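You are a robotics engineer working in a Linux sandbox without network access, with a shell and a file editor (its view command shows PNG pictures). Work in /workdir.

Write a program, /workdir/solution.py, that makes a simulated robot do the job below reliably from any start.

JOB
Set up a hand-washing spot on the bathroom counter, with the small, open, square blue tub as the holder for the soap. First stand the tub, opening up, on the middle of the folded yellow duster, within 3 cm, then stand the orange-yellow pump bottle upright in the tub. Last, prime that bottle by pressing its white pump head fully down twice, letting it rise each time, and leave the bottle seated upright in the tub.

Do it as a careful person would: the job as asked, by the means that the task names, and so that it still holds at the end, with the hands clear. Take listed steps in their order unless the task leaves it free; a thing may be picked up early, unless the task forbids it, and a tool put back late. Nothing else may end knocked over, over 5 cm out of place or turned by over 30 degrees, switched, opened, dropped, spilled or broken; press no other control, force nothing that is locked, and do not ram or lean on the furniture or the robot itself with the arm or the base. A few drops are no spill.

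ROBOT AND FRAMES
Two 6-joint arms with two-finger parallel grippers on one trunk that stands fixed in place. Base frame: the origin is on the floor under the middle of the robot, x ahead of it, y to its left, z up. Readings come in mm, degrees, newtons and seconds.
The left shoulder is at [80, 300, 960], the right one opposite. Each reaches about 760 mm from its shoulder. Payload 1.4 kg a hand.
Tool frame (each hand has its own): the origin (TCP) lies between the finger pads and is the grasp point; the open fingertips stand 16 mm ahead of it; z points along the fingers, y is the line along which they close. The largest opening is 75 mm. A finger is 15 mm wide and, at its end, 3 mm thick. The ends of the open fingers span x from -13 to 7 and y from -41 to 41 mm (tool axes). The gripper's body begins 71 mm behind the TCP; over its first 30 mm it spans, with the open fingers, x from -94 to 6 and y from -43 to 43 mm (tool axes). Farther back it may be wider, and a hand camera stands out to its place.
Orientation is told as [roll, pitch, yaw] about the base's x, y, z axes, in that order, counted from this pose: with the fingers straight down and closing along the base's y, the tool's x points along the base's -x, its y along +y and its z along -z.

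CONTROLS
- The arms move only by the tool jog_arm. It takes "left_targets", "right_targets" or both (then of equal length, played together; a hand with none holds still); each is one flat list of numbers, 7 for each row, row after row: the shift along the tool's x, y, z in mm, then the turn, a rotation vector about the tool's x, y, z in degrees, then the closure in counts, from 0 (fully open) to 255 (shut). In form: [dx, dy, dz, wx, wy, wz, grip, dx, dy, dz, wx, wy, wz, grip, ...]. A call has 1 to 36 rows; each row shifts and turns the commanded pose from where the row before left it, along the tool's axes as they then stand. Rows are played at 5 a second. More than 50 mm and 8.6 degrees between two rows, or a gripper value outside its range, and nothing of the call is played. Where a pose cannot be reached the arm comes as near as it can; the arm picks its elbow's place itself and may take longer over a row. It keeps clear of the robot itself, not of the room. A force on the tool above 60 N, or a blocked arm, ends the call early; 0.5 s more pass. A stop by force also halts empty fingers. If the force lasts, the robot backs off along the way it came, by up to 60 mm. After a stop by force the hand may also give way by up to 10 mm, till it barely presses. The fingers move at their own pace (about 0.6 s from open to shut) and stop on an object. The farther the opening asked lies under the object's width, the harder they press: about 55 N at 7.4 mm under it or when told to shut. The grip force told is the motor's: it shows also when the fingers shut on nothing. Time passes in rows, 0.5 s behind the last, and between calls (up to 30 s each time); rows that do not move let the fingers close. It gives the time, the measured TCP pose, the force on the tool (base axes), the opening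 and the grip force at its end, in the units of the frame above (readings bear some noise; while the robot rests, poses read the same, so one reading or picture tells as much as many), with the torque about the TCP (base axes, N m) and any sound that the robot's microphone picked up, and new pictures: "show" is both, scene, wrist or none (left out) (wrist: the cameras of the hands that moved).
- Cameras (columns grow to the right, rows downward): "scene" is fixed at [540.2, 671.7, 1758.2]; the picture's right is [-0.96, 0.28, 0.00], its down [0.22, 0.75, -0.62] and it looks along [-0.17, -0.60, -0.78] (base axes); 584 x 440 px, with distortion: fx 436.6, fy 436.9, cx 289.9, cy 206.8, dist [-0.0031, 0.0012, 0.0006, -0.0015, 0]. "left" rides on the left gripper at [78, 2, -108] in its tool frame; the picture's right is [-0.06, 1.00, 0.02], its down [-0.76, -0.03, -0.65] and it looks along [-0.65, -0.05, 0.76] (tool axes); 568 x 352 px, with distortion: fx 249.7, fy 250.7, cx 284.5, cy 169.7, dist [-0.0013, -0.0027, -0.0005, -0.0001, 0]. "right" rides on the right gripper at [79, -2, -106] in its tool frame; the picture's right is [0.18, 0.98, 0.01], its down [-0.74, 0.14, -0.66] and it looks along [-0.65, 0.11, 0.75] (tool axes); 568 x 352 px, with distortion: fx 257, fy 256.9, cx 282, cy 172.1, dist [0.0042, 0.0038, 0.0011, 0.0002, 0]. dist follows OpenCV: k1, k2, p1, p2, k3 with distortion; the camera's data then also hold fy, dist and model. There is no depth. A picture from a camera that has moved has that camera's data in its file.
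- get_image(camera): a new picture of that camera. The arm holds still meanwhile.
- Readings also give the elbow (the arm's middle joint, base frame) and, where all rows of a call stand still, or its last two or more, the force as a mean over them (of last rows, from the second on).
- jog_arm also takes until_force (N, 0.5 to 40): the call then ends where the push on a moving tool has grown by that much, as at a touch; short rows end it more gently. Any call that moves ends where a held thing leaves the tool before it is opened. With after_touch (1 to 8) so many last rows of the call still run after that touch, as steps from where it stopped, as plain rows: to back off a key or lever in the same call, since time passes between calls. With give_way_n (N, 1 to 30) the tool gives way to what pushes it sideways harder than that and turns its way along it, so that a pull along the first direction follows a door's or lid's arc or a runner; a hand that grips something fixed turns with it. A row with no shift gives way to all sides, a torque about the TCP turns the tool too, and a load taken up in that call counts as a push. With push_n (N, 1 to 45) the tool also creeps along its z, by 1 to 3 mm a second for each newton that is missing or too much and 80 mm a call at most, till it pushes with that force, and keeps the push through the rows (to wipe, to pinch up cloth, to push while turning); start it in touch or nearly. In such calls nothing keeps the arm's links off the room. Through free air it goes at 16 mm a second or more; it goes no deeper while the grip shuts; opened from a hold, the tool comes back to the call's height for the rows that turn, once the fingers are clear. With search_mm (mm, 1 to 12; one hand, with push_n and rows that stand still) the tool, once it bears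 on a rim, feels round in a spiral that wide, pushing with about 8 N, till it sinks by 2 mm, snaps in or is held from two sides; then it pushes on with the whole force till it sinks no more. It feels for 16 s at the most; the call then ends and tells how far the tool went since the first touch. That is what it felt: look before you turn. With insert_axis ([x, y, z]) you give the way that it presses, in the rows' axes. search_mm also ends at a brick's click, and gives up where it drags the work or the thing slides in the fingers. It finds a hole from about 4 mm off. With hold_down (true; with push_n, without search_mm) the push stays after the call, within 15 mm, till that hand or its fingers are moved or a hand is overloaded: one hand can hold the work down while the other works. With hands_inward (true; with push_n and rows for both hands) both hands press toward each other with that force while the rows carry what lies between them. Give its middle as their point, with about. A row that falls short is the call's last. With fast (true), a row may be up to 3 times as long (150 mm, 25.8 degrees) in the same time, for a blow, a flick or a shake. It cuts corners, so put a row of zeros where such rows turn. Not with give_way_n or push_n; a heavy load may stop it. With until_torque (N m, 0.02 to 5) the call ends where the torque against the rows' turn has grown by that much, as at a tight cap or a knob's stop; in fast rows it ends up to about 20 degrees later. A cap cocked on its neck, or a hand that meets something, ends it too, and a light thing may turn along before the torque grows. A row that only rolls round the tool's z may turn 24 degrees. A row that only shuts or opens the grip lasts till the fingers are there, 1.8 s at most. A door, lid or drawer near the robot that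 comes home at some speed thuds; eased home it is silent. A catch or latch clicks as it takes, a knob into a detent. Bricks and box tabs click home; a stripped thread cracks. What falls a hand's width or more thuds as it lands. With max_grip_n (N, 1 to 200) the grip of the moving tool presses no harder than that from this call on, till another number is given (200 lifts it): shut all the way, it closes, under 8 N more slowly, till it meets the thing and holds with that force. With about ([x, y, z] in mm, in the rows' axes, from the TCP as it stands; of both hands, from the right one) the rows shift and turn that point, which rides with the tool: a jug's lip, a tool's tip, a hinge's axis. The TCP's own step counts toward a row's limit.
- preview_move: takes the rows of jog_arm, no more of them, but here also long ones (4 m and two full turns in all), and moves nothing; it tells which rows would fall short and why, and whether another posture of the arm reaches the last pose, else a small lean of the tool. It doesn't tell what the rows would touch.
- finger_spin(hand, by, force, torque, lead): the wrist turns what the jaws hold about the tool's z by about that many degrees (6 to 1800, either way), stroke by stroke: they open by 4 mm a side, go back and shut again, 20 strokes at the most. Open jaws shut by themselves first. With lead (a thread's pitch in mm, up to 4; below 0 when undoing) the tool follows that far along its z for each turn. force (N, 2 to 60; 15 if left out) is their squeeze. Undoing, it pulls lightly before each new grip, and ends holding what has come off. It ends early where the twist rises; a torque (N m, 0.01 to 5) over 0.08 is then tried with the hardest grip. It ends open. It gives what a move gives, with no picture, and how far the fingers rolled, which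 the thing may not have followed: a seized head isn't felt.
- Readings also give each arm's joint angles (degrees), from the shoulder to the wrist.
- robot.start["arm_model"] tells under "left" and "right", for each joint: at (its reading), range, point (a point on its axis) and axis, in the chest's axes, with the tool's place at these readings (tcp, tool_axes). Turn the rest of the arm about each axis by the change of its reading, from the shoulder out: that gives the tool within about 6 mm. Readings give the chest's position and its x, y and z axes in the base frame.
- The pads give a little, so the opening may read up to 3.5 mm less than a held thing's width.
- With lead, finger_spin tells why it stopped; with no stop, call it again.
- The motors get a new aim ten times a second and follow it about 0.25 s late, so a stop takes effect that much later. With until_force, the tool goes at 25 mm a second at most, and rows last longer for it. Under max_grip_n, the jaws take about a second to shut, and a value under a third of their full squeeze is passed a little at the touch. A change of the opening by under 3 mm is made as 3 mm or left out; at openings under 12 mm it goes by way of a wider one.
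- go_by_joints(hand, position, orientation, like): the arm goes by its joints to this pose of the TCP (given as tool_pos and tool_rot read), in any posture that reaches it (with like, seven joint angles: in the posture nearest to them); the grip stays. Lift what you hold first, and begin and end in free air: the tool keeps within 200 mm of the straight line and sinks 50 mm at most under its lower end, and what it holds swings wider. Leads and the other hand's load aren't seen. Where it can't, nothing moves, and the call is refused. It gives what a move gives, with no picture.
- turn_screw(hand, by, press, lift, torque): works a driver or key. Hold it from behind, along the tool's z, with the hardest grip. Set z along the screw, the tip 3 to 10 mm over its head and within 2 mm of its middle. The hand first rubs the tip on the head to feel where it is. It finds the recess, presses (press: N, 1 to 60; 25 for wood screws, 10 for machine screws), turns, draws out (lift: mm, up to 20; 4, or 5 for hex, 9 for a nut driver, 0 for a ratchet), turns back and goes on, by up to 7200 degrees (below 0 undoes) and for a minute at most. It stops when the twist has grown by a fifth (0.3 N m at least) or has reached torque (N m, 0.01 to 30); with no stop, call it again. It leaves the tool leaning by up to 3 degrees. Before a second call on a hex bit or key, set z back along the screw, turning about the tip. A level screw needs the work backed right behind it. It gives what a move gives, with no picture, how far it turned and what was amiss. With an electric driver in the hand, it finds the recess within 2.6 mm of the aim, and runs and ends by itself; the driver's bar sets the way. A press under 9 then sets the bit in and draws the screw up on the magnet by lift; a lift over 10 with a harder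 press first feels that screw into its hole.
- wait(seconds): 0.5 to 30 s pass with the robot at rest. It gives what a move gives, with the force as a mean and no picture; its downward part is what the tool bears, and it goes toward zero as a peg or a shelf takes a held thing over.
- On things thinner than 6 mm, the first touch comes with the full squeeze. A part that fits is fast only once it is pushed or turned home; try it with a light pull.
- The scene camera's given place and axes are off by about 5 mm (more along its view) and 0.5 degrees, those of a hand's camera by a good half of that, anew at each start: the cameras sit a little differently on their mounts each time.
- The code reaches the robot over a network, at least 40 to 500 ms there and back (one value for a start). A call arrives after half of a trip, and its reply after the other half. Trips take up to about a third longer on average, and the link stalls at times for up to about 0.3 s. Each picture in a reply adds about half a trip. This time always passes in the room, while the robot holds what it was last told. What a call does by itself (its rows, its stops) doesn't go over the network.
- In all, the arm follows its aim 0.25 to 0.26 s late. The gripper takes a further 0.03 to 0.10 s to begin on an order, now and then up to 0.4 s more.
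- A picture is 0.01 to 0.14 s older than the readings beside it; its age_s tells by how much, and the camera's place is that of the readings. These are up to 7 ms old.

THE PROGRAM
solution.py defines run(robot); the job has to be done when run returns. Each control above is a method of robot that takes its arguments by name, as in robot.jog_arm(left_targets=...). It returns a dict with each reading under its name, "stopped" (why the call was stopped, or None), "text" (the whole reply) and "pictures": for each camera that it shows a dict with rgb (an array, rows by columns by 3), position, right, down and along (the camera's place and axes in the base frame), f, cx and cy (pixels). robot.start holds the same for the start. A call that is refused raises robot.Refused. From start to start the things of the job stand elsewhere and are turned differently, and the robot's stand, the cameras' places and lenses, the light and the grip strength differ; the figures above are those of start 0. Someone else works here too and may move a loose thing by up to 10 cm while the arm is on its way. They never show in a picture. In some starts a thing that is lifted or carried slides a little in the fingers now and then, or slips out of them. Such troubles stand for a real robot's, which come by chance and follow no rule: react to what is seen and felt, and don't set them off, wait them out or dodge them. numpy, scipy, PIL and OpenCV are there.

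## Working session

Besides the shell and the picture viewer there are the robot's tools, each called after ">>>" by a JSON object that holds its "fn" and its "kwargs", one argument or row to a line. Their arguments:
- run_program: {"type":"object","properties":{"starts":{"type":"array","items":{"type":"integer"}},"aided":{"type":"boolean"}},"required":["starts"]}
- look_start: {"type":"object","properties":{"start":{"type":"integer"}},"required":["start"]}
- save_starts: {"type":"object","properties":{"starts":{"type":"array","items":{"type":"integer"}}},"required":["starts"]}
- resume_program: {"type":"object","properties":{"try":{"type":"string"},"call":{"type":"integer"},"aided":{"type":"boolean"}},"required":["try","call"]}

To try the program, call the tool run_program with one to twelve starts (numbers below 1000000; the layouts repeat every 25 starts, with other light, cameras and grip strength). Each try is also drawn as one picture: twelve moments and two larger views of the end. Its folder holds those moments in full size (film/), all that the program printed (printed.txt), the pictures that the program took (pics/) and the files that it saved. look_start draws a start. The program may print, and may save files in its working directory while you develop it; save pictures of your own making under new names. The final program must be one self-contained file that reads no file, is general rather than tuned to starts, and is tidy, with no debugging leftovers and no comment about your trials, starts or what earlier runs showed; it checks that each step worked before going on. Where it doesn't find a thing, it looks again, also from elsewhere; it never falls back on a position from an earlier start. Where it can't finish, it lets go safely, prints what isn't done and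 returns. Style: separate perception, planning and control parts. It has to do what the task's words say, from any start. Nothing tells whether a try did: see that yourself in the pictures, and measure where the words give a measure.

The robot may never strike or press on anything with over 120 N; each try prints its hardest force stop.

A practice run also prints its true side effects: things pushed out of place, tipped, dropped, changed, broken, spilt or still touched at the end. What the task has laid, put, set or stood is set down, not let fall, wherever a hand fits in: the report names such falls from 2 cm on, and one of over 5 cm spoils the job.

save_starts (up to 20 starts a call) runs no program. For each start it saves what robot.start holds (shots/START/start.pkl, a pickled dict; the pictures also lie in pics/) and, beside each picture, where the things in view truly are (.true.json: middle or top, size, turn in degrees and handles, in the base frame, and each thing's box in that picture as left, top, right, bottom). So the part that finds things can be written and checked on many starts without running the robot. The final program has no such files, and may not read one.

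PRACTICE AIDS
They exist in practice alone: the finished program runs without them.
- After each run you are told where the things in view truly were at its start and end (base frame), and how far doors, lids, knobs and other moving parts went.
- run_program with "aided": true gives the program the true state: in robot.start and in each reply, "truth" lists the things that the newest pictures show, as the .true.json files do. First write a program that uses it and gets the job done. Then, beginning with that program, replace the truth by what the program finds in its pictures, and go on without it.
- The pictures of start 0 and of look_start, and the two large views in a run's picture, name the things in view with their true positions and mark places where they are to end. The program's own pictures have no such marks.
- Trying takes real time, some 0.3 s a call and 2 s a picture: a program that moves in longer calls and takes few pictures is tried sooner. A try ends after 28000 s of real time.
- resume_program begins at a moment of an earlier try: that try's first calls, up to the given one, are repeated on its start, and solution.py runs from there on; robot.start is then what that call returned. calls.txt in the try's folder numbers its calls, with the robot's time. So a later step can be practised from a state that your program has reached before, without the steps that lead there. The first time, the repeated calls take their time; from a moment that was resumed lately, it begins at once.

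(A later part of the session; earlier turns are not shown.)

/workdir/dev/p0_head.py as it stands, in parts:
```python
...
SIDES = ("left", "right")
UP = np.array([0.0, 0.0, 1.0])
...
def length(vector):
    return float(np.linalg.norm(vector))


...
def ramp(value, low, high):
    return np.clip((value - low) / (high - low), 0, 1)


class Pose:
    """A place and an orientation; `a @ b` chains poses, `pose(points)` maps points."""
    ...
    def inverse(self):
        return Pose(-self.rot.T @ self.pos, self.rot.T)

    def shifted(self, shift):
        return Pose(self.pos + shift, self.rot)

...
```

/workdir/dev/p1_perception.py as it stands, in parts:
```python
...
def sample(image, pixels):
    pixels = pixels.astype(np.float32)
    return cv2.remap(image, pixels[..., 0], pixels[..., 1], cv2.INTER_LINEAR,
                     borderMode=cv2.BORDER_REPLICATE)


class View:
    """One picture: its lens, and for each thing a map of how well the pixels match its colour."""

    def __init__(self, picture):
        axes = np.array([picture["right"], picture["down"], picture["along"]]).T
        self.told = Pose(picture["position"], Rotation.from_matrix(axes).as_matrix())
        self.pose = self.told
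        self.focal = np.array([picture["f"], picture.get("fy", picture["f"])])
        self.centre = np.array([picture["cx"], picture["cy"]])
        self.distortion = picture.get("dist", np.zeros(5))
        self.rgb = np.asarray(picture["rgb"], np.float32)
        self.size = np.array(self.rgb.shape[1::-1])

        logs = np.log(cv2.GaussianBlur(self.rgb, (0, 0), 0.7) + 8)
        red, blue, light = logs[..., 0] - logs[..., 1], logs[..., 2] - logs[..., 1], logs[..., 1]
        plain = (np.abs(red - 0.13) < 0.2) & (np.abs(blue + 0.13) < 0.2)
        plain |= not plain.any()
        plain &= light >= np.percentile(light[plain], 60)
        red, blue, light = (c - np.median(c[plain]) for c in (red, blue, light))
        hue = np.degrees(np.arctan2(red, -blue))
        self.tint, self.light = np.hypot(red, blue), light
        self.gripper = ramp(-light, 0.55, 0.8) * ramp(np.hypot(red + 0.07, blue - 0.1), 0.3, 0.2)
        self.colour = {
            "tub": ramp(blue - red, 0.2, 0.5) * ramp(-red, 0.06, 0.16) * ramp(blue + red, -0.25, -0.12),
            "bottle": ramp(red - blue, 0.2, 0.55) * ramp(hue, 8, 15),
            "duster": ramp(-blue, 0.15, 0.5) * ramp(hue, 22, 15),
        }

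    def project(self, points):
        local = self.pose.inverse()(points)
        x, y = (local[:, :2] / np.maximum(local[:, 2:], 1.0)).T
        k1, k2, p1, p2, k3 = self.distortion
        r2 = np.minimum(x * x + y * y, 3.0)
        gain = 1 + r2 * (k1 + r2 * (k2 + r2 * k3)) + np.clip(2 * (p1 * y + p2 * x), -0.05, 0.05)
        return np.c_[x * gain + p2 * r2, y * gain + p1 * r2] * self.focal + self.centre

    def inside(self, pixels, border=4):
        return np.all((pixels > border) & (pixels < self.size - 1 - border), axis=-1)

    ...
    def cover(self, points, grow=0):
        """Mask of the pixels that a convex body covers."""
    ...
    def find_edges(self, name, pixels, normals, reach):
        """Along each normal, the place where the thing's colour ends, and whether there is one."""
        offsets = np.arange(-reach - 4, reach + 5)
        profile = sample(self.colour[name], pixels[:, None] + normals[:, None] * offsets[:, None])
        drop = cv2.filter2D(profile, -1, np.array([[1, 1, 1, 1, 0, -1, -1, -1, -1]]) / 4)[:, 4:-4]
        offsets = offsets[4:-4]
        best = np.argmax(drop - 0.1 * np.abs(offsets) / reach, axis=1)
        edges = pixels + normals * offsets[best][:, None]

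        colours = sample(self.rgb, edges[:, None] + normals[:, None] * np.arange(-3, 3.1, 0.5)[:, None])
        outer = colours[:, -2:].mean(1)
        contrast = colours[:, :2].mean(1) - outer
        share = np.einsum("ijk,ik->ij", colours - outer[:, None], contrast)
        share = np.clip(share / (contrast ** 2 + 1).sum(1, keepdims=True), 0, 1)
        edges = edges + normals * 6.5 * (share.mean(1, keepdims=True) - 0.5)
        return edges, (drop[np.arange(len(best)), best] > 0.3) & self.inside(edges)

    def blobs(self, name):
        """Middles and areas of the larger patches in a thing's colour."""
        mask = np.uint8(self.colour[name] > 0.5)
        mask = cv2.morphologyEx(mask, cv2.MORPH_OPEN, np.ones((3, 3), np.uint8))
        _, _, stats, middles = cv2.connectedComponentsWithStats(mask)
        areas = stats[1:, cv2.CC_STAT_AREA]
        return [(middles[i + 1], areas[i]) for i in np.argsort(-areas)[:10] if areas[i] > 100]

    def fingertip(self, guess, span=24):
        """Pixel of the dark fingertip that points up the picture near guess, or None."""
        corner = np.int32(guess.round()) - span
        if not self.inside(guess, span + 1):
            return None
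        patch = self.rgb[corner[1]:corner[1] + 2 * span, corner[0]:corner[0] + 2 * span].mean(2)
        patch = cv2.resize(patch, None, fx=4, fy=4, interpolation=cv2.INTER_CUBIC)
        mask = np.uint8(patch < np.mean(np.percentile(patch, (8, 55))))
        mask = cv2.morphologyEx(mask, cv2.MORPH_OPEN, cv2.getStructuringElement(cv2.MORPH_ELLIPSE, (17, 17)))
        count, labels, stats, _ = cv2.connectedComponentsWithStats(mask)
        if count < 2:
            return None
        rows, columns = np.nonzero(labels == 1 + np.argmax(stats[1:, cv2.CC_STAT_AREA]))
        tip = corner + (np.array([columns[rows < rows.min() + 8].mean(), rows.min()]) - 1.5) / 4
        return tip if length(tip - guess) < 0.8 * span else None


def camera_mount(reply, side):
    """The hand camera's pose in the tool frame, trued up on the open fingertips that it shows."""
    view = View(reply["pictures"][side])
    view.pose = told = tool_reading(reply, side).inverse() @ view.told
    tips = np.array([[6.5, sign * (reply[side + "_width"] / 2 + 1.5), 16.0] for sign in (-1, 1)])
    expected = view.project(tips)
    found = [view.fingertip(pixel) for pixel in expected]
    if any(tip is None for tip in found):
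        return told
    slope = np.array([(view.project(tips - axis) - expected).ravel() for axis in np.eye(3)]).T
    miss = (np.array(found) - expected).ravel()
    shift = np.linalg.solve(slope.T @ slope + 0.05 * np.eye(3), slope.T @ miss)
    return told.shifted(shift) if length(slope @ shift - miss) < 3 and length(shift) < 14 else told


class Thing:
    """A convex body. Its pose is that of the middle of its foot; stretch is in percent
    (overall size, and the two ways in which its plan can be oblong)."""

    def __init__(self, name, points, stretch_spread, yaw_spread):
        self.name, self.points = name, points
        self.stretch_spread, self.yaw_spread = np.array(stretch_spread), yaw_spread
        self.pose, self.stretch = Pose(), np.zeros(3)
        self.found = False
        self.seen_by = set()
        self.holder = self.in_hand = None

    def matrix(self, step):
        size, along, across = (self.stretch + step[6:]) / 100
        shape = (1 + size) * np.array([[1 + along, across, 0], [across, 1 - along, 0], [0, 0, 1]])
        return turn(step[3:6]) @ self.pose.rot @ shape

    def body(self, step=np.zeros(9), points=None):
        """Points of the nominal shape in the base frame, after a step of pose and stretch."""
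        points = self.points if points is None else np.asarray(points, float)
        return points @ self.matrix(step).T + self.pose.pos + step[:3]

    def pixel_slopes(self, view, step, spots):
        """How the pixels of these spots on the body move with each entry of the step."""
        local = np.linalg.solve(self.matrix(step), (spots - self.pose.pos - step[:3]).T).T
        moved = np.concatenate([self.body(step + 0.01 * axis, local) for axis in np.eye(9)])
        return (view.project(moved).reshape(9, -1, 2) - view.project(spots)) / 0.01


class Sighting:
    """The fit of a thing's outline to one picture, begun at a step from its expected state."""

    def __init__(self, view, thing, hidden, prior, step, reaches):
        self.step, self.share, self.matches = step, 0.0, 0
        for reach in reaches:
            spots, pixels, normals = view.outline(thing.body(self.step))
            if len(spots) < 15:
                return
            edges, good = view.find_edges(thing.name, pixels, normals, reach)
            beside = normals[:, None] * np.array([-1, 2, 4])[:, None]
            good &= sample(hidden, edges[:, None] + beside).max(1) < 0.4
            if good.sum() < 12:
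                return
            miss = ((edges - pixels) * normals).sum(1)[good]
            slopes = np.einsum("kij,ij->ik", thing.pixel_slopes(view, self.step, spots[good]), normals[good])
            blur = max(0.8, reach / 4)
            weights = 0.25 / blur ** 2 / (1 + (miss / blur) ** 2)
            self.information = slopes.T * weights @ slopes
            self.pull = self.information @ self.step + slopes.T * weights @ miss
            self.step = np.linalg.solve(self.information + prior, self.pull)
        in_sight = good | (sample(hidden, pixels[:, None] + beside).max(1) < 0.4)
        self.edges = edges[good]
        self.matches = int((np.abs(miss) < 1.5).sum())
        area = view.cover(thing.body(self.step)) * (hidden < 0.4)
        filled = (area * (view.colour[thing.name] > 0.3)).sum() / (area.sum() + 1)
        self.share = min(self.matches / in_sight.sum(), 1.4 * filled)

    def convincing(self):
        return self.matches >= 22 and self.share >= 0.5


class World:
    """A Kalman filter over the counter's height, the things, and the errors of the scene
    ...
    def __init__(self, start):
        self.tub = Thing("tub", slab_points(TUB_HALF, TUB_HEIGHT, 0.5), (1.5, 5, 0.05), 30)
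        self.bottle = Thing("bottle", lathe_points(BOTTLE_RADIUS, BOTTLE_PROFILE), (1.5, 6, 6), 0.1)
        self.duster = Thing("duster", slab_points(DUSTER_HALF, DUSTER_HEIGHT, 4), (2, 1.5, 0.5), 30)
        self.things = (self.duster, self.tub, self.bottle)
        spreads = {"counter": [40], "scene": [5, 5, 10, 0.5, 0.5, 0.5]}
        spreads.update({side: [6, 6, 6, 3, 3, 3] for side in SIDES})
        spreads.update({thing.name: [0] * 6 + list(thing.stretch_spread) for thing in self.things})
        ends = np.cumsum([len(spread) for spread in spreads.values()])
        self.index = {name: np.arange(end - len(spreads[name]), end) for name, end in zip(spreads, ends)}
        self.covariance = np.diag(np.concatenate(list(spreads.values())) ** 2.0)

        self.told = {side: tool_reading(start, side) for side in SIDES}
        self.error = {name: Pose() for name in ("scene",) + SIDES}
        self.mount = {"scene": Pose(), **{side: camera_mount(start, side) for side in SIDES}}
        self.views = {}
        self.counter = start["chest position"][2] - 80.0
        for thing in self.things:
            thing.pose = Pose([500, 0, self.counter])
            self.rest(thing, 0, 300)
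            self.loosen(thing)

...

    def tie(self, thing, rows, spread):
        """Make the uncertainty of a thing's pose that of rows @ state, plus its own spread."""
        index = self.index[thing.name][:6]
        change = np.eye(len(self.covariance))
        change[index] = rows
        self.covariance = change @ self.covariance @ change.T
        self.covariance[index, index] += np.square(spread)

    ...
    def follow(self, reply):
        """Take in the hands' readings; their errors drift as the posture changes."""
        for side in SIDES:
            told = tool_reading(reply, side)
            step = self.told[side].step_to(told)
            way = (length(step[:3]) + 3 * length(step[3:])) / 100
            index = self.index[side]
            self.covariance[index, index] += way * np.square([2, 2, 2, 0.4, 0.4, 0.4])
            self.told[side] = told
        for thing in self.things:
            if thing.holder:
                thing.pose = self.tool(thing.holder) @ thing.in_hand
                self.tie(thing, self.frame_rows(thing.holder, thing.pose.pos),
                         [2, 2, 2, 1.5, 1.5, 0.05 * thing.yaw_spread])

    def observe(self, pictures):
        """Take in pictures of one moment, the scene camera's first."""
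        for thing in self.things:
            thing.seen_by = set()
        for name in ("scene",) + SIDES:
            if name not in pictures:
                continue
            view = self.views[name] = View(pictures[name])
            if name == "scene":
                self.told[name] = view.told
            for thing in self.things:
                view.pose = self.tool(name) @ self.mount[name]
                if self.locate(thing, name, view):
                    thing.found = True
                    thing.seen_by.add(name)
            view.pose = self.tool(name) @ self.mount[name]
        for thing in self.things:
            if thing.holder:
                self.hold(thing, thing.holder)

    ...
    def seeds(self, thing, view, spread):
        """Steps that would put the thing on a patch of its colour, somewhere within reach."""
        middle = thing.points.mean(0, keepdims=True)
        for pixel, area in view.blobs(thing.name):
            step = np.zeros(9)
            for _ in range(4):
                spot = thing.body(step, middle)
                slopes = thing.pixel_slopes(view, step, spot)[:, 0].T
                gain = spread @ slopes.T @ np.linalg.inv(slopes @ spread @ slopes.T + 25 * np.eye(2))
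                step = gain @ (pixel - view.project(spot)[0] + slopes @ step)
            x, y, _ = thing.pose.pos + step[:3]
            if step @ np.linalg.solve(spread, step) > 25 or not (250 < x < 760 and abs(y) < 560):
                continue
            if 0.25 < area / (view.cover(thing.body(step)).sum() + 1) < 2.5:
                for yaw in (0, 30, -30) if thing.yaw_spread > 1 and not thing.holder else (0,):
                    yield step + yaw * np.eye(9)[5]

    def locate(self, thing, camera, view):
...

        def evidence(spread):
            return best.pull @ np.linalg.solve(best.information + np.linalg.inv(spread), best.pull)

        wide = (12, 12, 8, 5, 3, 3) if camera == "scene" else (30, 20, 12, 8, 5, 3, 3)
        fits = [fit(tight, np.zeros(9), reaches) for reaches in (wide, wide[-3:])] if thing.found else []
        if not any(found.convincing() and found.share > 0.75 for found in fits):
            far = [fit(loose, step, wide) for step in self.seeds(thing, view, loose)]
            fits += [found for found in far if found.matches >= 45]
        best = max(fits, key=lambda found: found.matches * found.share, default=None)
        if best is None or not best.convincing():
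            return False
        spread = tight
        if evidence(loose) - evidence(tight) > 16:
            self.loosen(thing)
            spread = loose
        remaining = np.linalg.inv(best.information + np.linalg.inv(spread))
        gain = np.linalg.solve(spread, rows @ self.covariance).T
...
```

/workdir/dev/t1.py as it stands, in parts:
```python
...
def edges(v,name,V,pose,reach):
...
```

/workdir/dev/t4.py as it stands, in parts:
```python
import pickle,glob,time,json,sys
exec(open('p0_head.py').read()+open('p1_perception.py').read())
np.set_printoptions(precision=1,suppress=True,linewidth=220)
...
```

View /workdir/v/m.png

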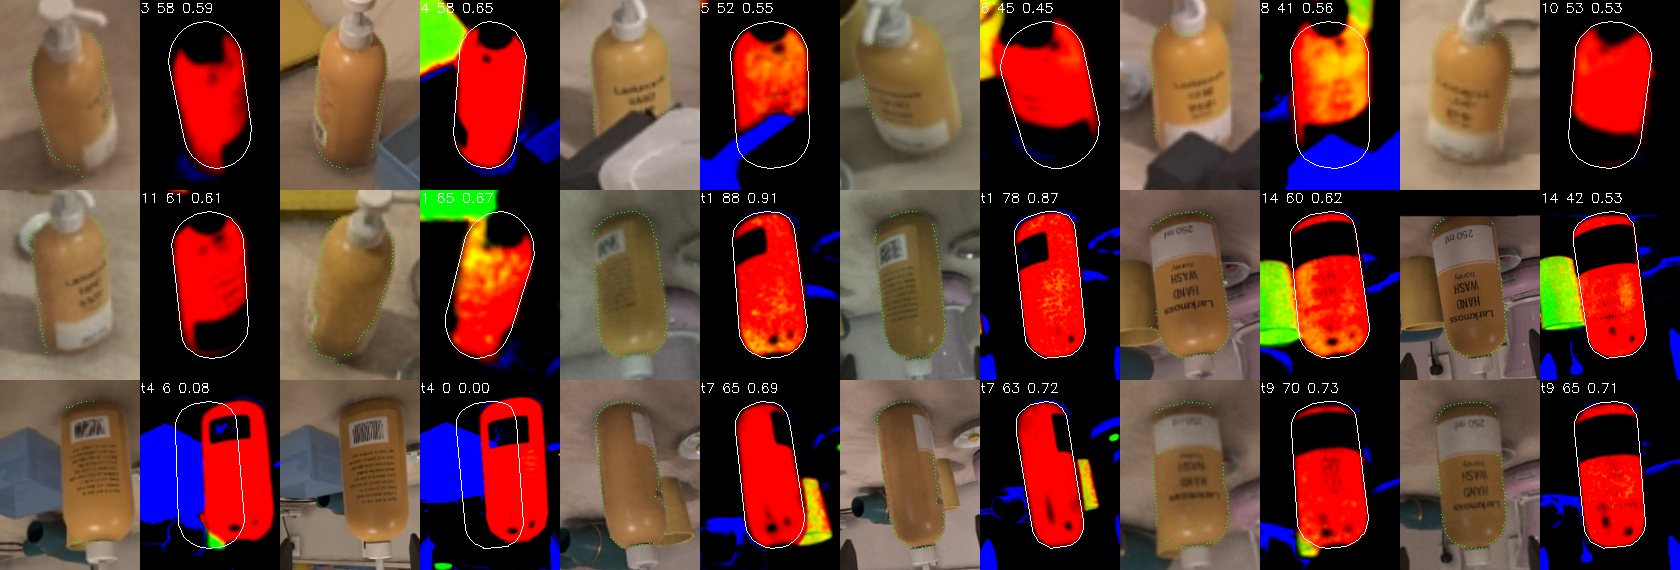

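```bash
cd /workdir/dev; python3 - <<'E'
s=open('p1_perception.py').read()
def rp(a,b):
    global s
    assert s.count(a)==1,a
    s=s.replace(a,b)
rp('''        self.tint, self.light = np.hypot(red, blue), light
        self.gripper = ramp(-light, 0.55, 0.8) * ramp(np.hypot(red + 0.07, blue - 0.1), 0.3, 0.2)
''','''        self.hue, self.tint, self.light = hue, np.hypot(red, blue), light
''')
rp('''ramp(hue, 22, 15),
        }
''','''ramp(hue, 22, 15),
        }
        grey = ramp(np.hypot(red + 0.07, blue - 0.1), 0.3, 0.2) * ramp(self.colour["tub"], 0.7, 0.4)
        self.gripper = grey * ramp(-light, 0.55, 0.8)
        self.white = grey * ramp(blue - red, 0.02, 0.1)
''')
rp("edges = edges + normals * 6.5 * (share.mean(1, keepdims=True) - 0.5)","edges = edges + normals * 6.5 * (share.mean(1, keepdims=True) - 0.45)")
a=s.index('def camera_mount');b=s.index('class Thing')
s=s[:a]+'''def mount_error(view, mount, opening):
    """How far a hand camera sits from its told mount, judged by the fingertips, or None."""
    view.pose = mount
    tips = np.array([[6.5, sign * (opening / 2 + 1.5), 16.0] for sign in (-1, 1)])
    expected = view.project(tips)
    found = [view.fingertip(pixel) for pixel in expected]
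    if any(tip is None for tip in found):
        return None
    slope = np.array([(view.project(tips - axis) - expected).ravel() for axis in np.eye(3)]).T
    miss = (np.array(found) - expected).ravel()
    shift = np.linalg.solve(slope.T @ slope + 0.05 * np.eye(3), slope.T @ miss)
    return shift if length(slope @ shift - miss) < 2 and length(shift) < 14 else None


'''+s[b:]
rp('''    def pixel_slopes(''','''    def plain(self, step, spots):
        """Which of these spots on the body are sure to show the thing's colour."""
        return np.ones(len(spots), bool)

    def likeness(self, view, step):
        """From 0 to 1: how well the picture agrees in more than outline and colour."""
        return 1.0

    def nominal(self, step, spots):
        return np.linalg.solve(self.matrix(step), (spots - self.pose.pos - step[:3]).T).T

    def pixel_slopes(''')
rp("        local = np.linalg.solve(self.matrix(step), (spots - self.pose.pos - step[:3]).T).T\n","        local = self.nominal(step, spots)\n")
rp('''class Sighting:''','''class Bottle(Thing):
    """The body has a white label low down and a white collar and pump on top."""

    def plain(self, step, spots):
        height = self.nominal(step, spots)[:, 2]
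        return (height > 36) & (height < 114)

    def likeness(self, view, step):
        top = view.project(self.body(step, np.outer([127, 131, 135, 161, 165, 168], UP)))[None]
        unseen = (sample(view.gripper, top) > 0.4) | ~view.inside(top)
        middle = view.project(self.body(step, np.outer(np.arange(60, 105, 3), UP)))[None]
        orange = ramp(np.median(sample(view.hue, middle)), 6, 20)
        return float((0.3 + 0.7 * np.maximum(sample(view.white, top), 0.6 * unseen).mean()) * orange)


class Sighting:''')
rp('''            good &= sample(hidden, edges[:, None] + beside).max(1) < 0.4
''','''            plain = thing.plain(self.step, spots)
            good &= (sample(hidden, edges[:, None] + beside).max(1) < 0.4) & (plain | (reach <= 5))
''')
rp("in_sight = good | (sample(hidden, pixels[:, None] + beside).max(1) < 0.4)","in_sight = good | (plain & (sample(hidden, pixels[:, None] + beside).max(1) < 0.4))")
rp("self.step, self.share, self.matches = step, 0.0, 0","self.step, self.share, self.matches, self.likeness = step, 0.0, 0, 0.0")
rp("1.4 * filled)\n","1.6 * filled)\n        self.likeness = thing.likeness(view, self.step)\n")
rp('Thing("bottle"','Bottle("bottle"')
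rp('''        self.mount = {"scene": Pose(), **{side: camera_mount(start, side) for side in SIDES}}
''','''        self.mount = {"scene": Pose()}
        self.mount_errors = {side: [] for side in SIDES}
        self.opening = {side: start[side + "_width"] for side in SIDES}
        for side in SIDES:
            self.true_up_mount(side, View(start["pictures"][side]))
''')
rp('''    def tie(self''','''    def true_up_mount(self, side, view):
        mount, errors = self.told[side].inverse() @ view.told, self.mount_errors[side]
        if len(errors) < 5 and self.opening[side] > 70:
            error = mount_error(view, mount, self.opening[side])
            errors += [] if error is None else [error]
        self.mount[side] = mount.shifted(np.median(errors, axis=0)) if errors else mount

    def tie(self''')
rp("            self.told[side] = told\n","            self.told[side], self.opening[side] = told, reply[side + \"_width\"]\n")
rp("                self.told[name] = view.told\n","                self.told[name] = view.told\n            else:\n                self.true_up_mount(name, view)\n")
rp("if found.matches >= 45]","if found.matches >= 40 and found.likeness > 0.4]")
rp("key=lambda found: found.matches * found.share,","key=Sighting.merit,")
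rp('''    def convincing(self):''','''    def merit(self):
        return np.sqrt(self.matches) * self.share * (0.1 + self.likeness)

    def convincing(self):''')
open('p1_perception.py','w').write(s)
E
python3 t4.py | cut -c1-150 | sed -n '1,16p;41,60p'; cat > t6.py <<'E'
import pickle,glob,time,json,sys
exec(open('p0_head.py').read()+open('p1_perception.py').read())
for i in range(15):
    s=pickle.load(open(f'../shots/{i}/start.pkl','rb'));T={x['name']:x for x in json.load(open(f'../shots/{i}/pics/000_scene.true.json'))['things']}
    w=World(s);v=View(s['pictures']['scene']);S=np.diag(np.square([300,300,15,.5,.5,1,1,6,6]));o=[]
    for st in w.seeds(w.bottle,v,S):
        f=Sighting(v,w.bottle,v.gripper,np.linalg.inv(S),st,(12,12,8,5,3,3));o.append((int(length((w.bottle.pose.pos+f.step[:3])[:2]-T['hand wash pump bottle']['centre'][:2])),f.matches,round(float(f.share),2),round(f.likeness,2)))
    print(i,sorted(o))
E
python3 t6.py
```

```text
0 z   3.8 d s  [-5.  -9.9] t s  [ -9.4 -18.3] b s  [-5.8 -8.2] [ 1.5 -1.4 -0.4] [ 2.7  2.6 -1. ] 0.07
1 z  -5.2 d s  [12.2  0.1] t s  [10.6  4.8] b s  [11.5  0.6] [0. 0. 0.] [-0.1 -5.5  0.3] 0.06
2 z -20.8 d s  [10.1 18.6] t s  [15.7  5.9] b s  [10.1  5.8] [ 2.9  4.3 -2.2] [-1.5  4.1  1.6] 0.06
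3 z   0.2 d s  [-3.8 -2.9] t s  [-4.5  1.2] b s  [-2.7  0.2] [0. 0. 0.] [-1.8 -1.4  1.3] 0.06
4 z -35.4 d s  [19.5 28.4] t s  [25.1 19.6] b    [10. 37.] [ 1.2 -2.7  0.4] [-1.4  1.9  1. ] 0.07
5 z -11.0 d s  [ 7.1 -3.9] t s  [ 11.9 -18.9] b s  [12.9 -7.8] [0. 0. 0.] [-1.1  2.1  2.2] 0.06
6 z  -0.4 d s  [-2.7 -9.9] t s  [-3.  -9.6] b    [-83. -35.] [-5.  -1.7  3.4] [-1.6  3.4  0.9] 0.05
7 z -19.3 d s  [-14.3  14.3] t s  [-10.2  10.9] b s  [-9.9  9.5] [-0.8  1.4  2.8] [ 0.5  0.  -0.1] 0.06
8 z  -9.3 d s  [ 10.9 -20.7] t s  [  7.7 -31.6] b s  [  7.1 -24.9] [ 2.6 -0.7 -3. ] [0.2 1.8 0.2] 0.06
9 z -21.3 d s  [ 1.  14.7] t s  [2.5 5.1] b s  [-0.4  6.1] [-3.9  0.9  3.9] [ 7.3  0.3 -5.5] 0.06
10 z -17.4 d s  [ 5.  14.7] t s  [9.4 8.1] b s  [7.2 8.9] [ 2.1 -0.3  0.5] [2.6 3.4 2.4] 0.07
11 z  -8.3 d s  [-1.1 -7.4] t s  [ -1.5 -11.5] b s  [-0.4 -8.5] [ 3.  -2.3 -0.2] [-2.4 -0.8  2.9] 0.07
12 z  13.3 d s  [-2.4  1.4] t s  [-5.3  2.1] b s  [-5.5  3.8] [-0.  -0.6  1.8] [-0.8 -3.6 -0.1] 0.05
13 z  -6.0 d s  [ -7. -10.] t s  [-10.1 -18.8] b s  [-5.7 -6.5] [-3.1 -3.8  2. ] [ 1.8  0.1 -3.5] 0.05
14 z  -3.1 d s  [ 8.8 -6.2] t s  [ 13.4 -10.3] b s  [ 7.9 -4.2] [ 0.9 -2.2  1. ] [ 3.9  4.3 -0.9] 0.06
[0.3 0.1 0.4] [2.5 2.5 2. ]
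../runs/003_start9/log.pkl
par z  -8.0 d l  [-1.7 -0.8] t l  [-0.9 -5.3] b    [-3.4 -6.4] [ 1.4  1.9  0.7 -1.7 -2.6  0.1] [-1.6  6.1 -0. ] [ 0.3 -4.8  9.5]
par z  -1.8 d rs [-0.8  1.3] t rs [ 0.4 -1.3] b rs [-1.1 -2.7] [ 5.  -2.1  3.   1.8  1.1 -0.8] [-2.1  6.3  0. ] [ 0.4 -5.3 10.6]
tub z  -5.3 d    [0.2 2.8] t r  [ 1.8 -1.3] b r  [-0. -2.] [ 7.1 -3.  -0.8  2.2  1.7 -0.5] [-2.   6.3 -0. ] [ 0.5 -4.6 10. ]
tub z  -3.9 d r  [0.8 6. ] t r  [2.6 1.9] b r  [1.1 1.5] [ 6.7  0.2  2.4  0.9  1.4 -1.2] [-2.1  6.7 -0. ] [ 0.2 -5.4  9.6]
dus z  -4.6 d l  [0.1 6. ] t l  [2.2 2.2] b l  [0.8 2.3] [ 1.2  3.  -3.3 -2.1 -3.   0. ] [-2.   6.8 -0. ] [ 0.2 -5.3  9.4]
bot z  -4.4 d l  [1.4 4.9] t l  [3.3 2. ] b l  [2.1 2.3] [-1.3 -1.6 -4.5 -2.6 -2.7 -0.1] [-2.1  6.8 -0. ] [-0.  -5.6  9. ]
bot z  -4.1 d    [2.2 4.7] t l  [4.2 1.8] b l  [3.  2.1] [-3.9 -4.5 -6.7 -2.4 -2.2 -0.2] [-2.   6.8 -0. ] [-0.  -5.1  9. ]
0 [(7, 69, 0.73, 0.51)]
1 [(14, 69, 0.7, 0.77), (215, 56, 0.78, 0.3)]
2 [(11, 67, 0.75, 0.84)]
3 [(2, 56, 0.67, 0.88), (194, 0, 0.0, 0.0), (217, 48, 0.87, 0.59)]
4 [(38, 5, 0.08, 0.3), (201, 51, 0.86, 0.14)]
5 [(13, 54, 1.0, 0.97), (175, 43, 0.81, 0.29)]
6 [(78, 54, 0.78, 0.19)]
7 [(3, 57, 0.76, 0.82), (147, 0, 0.0, 0.0)]
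8 [(8, 51, 0.91, 0.79)]
9 [(7, 67, 0.68, 0.84)]
10 [(13, 54, 0.79, 0.86), (236, 56, 0.86, 0.14)]
11 [(9, 59, 0.89, 0.64), (203, 46, 0.77, 0.55)]
12 [(6, 69, 0.83, 0.99), (287, 0, 0.0, 0.0)]
13 [(6, 67, 0.87, 0.81)]
14 [(14, 46, 0.72, 0.67)]
```

```bash
cd /workdir/dev; cat > ed.py <<'E'
class F:
    def __init__(s,f): s.f='/workdir/dev/'+f;s.s=open(s.f).read()
    def __enter__(s): return s
    def __exit__(s,t,*a):
        if t is None: open(s.f,'w').write(s.s)
    def rp(s,a,b):
        assert s.s.count(a)==1,(s.s.count(a),a)
        s.s=s.s.replace(a,b)
    def span(s,a,b,new):
        i=s.s.index(a);j=s.s.index(b,i+1) if b else len(s.s);s.s=s.s[:i]+new+s.s[j:]
E
python3 - <<'E'
from ed import F
with F('p1_perception.py') as f:
    f.span('    def blobs(','    def fingertip(','''    def patches(self, name):
        """Middles and radii of the largest discs that fit into a thing's colour."""
        mask = cv2.morphologyEx(np.uint8(self.colour[name] > 0.5), cv2.MORPH_CLOSE, np.ones((5, 5), np.uint8))
        depth = inner_depth(mask)
        for _ in range(14):
            _, radius, _, middle = cv2.minMaxLoc(depth)
            if radius < 3:
                return
            yield np.array(middle), radius
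            cv2.circle(depth, middle, int(1.3 * radius), 0, -1)

''')
    f.rp('class View:','''def inner_depth(mask):
    """Each pixel's distance from the edge of the mask."""
    return cv2.distanceTransform(np.pad(np.uint8(mask), 1), cv2.DIST_L2, 5)[1:-1, 1:-1].copy()


class View:''')
    f.rp("for pixel, area in view.blobs(thing.name):","for pixel, radius in view.patches(thing.name):")
    f.rp("if 0.25 < area / (view.cover(thing.body(step)).sum() + 1) < 2.5:","if 0.4 < radius / (inner_depth(view.cover(thing.body(step))).max() + 0.1) < 1.7:")
    f.span("    def likeness(self, view, step):\n        top","class Sighting",'''    def likeness(self, view, step):
        def along_axis(image, heights, unseen_value):
            pixels = view.project(self.body(step, np.outer(heights, UP)))[None]
            unseen = (sample(view.gripper, pixels) > 0.4) | ~view.inside(pixels)
            return np.where(unseen, unseen_value, sample(image, pixels)).mean()

        top = along_axis(view.white, (128, 131, 135, 161, 165, 168), 0.5)
        orange = along_axis(ramp(view.hue, 6, 20), range(60, 105, 3), 0.8)
        foot = along_axis(np.maximum.reduce([view.white, view.colour["bottle"], view.colour["tub"]]),
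                          range(0, 40, 4), 0.8)
        return float((0.3 + 0.7 * top) * orange * (0.3 + 0.7 * foot))


''')
    f.rp("self.white = grey * ramp(blue - red, 0.02, 0.1)","self.white = grey * ramp(blue - red + 0.2 * np.maximum(light, 0), 0.03, 0.09)")
E
python3 t6.py;python3 t4.py | cut -c1-90 | sed -n '1,15p'
```

```text
0 [(6, 74, 0.78, 0.67), (13, 47, 0.49, 0.56), (211, 30, 0.54, 0.07)]
1 [(14, 67, 0.68, 0.77), (23, 34, 0.45, 0.3), (215, 56, 0.79, 0.28), (215, 56, 0.79, 0.28)]
2 [(5, 64, 0.69, 0.82), (12, 68, 0.76, 0.9)]
3 [(2, 55, 0.67, 0.86), (20, 37, 0.55, 0.2), (159, 31, 0.48, 0.05), (184, 0, 0.0, 0.0), (216, 0, 0.0, 0.0), (217, 48, 0.87, 0.32), (218, 47, 0.85, 0.31)]
4 [(7, 61, 0.73, 0.86), (14, 32, 0.47, 0.3), (127, 0, 0.0, 0.0), (183, 0, 0.0, 0.0), (201, 51, 0.86, 0.11), (201, 51, 0.86, 0.11)]
5 [(13, 54, 1.0, 0.88), (175, 43, 0.81, 0.18), (175, 43, 0.81, 0.18), (259, 20, 0.33, 0.11), (296, 12, 0.2, 0.13), (360, 0, 0.0, 0.0), (440, 0, 0.0, 0.0)]
6 [(4, 41, 0.61, 0.51), (79, 54, 0.78, 0.17), (79, 54, 0.78, 0.17)]
7 [(3, 57, 0.76, 0.83), (20, 18, 0.31, 0.43)]
8 [(8, 51, 0.91, 0.65), (117, 41, 0.55, 0.06)]
9 [(6, 66, 0.68, 0.84), (19, 31, 0.43, 0.58), (209, 44, 0.67, 0.13), (210, 47, 0.65, 0.13)]
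10 [(13, 54, 0.79, 0.61), (236, 56, 0.86, 0.09), (236, 56, 0.88, 0.09)]
11 [(8, 60, 0.91, 0.6), (169, 36, 0.82, 0.13), (203, 46, 0.77, 0.41)]
12 [(6, 66, 0.81, 0.86), (193, 47, 0.77, 0.12), (193, 47, 0.77, 0.12), (266, 24, 0.32, 0.1), (280, 0, 0.0, 0.0), (291, 0, 0.0, 0.0), (296, 14, 0.24, 0.08), (321, 0, 0.0, 0.0)]
13 [(5, 68, 0.87, 0.61), (6, 63, 0.81, 0.51), (132, 35, 0.51, 0.06)]
14 [(14, 46, 0.72, 0.63), (54, 33, 0.49, 0.09), (55, 34, 0.5, 0.11)]
0 z   8.1 d s  [-3.2 -8.7] t s  [ -8.8 -13.3] b s  [-5.6 -5.3] [ 1.5 -1.4 -0.4] [ 2.7  2.6
1 z  -5.1 d s  [12.  -0.1] t s  [10.5  4.7] b s  [11.2  1. ] [0. 0. 0.] [-0.1 -5.5  0.3] 0
2 z -17.7 d s  [ 9.3 17.9] t s  [14.8  5.6] b s  [10.   5.7] [ 2.9  4.3 -2.2] [-1.5  4.1  
3 z   0.1 d s  [-3.9 -2.9] t s  [-4.6  1.1] b s  [-2.8  0. ] [0. 0. 0.] [-1.8 -1.4  1.3] 0
4 z -28.5 d s  [16.1 24.3] t s  [21.7 18.3] b s  [15.4 17.8] [ 1.2 -2.7  0.4] [-1.4  1.9  
5 z -12.7 d s  [ 6.2 -3.8] t s  [ 11.3 -19.3] b s  [12.5 -8.4] [0. 0. 0.] [-1.1  2.1  2.2]
6 z   1.3 d s  [-4.1 -9.7] t s  [-4.3 -8.8] b s  [-6.1  2.2] [-5.  -1.7  3.4] [-1.6  3.4  
7 z -14.7 d s  [-12.8  10.3] t s  [-4.9  9.2] b s  [-8.9  7. ] [-0.8  1.4  2.8] [ 0.5  0. 
8 z  -9.3 d s  [ 11.  -20.5] t s  [  7.8 -31.5] b s  [  7.2 -24.8] [ 2.6 -0.7 -3. ] [0.2 1
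9 z -20.3 d s  [ 0.1 14.1] t s  [1.8 4.9] b s  [-0.9  5.7] [-3.9  0.9  3.9] [ 7.3  0.3 -5.
10 z -17.8 d s  [ 5. 15.] t s  [9.6 8. ] b s  [7.4 9. ] [ 2.1 -0.3  0.5] [2.6 3.4 2.4] 0.1
11 z  -8.2 d s  [-1.  -7.3] t s  [ -1.4 -11.5] b s  [-0.2 -8.6] [ 3.  -2.3 -0.2] [-2.4 -0.
12 z  10.6 d s  [-0.5  0.4] t s  [-4.7 -0.7] b s  [-4.8  2.3] [-0.  -0.6  1.8] [-0.8 -3.6 
13 z  -7.8 d s  [ -7.5 -11.4] t s  [-10.6 -22.7] b s  [ -6.8 -11.7] [-3.1 -3.8  2. ] [ 1.8
14 z  -2.3 d s  [ 8.4 -5.9] t s  [12.9 -9.4] b s  [ 7.3 -3.5] [ 0.9 -2.2  1. ] [ 3.9  4.3 
```

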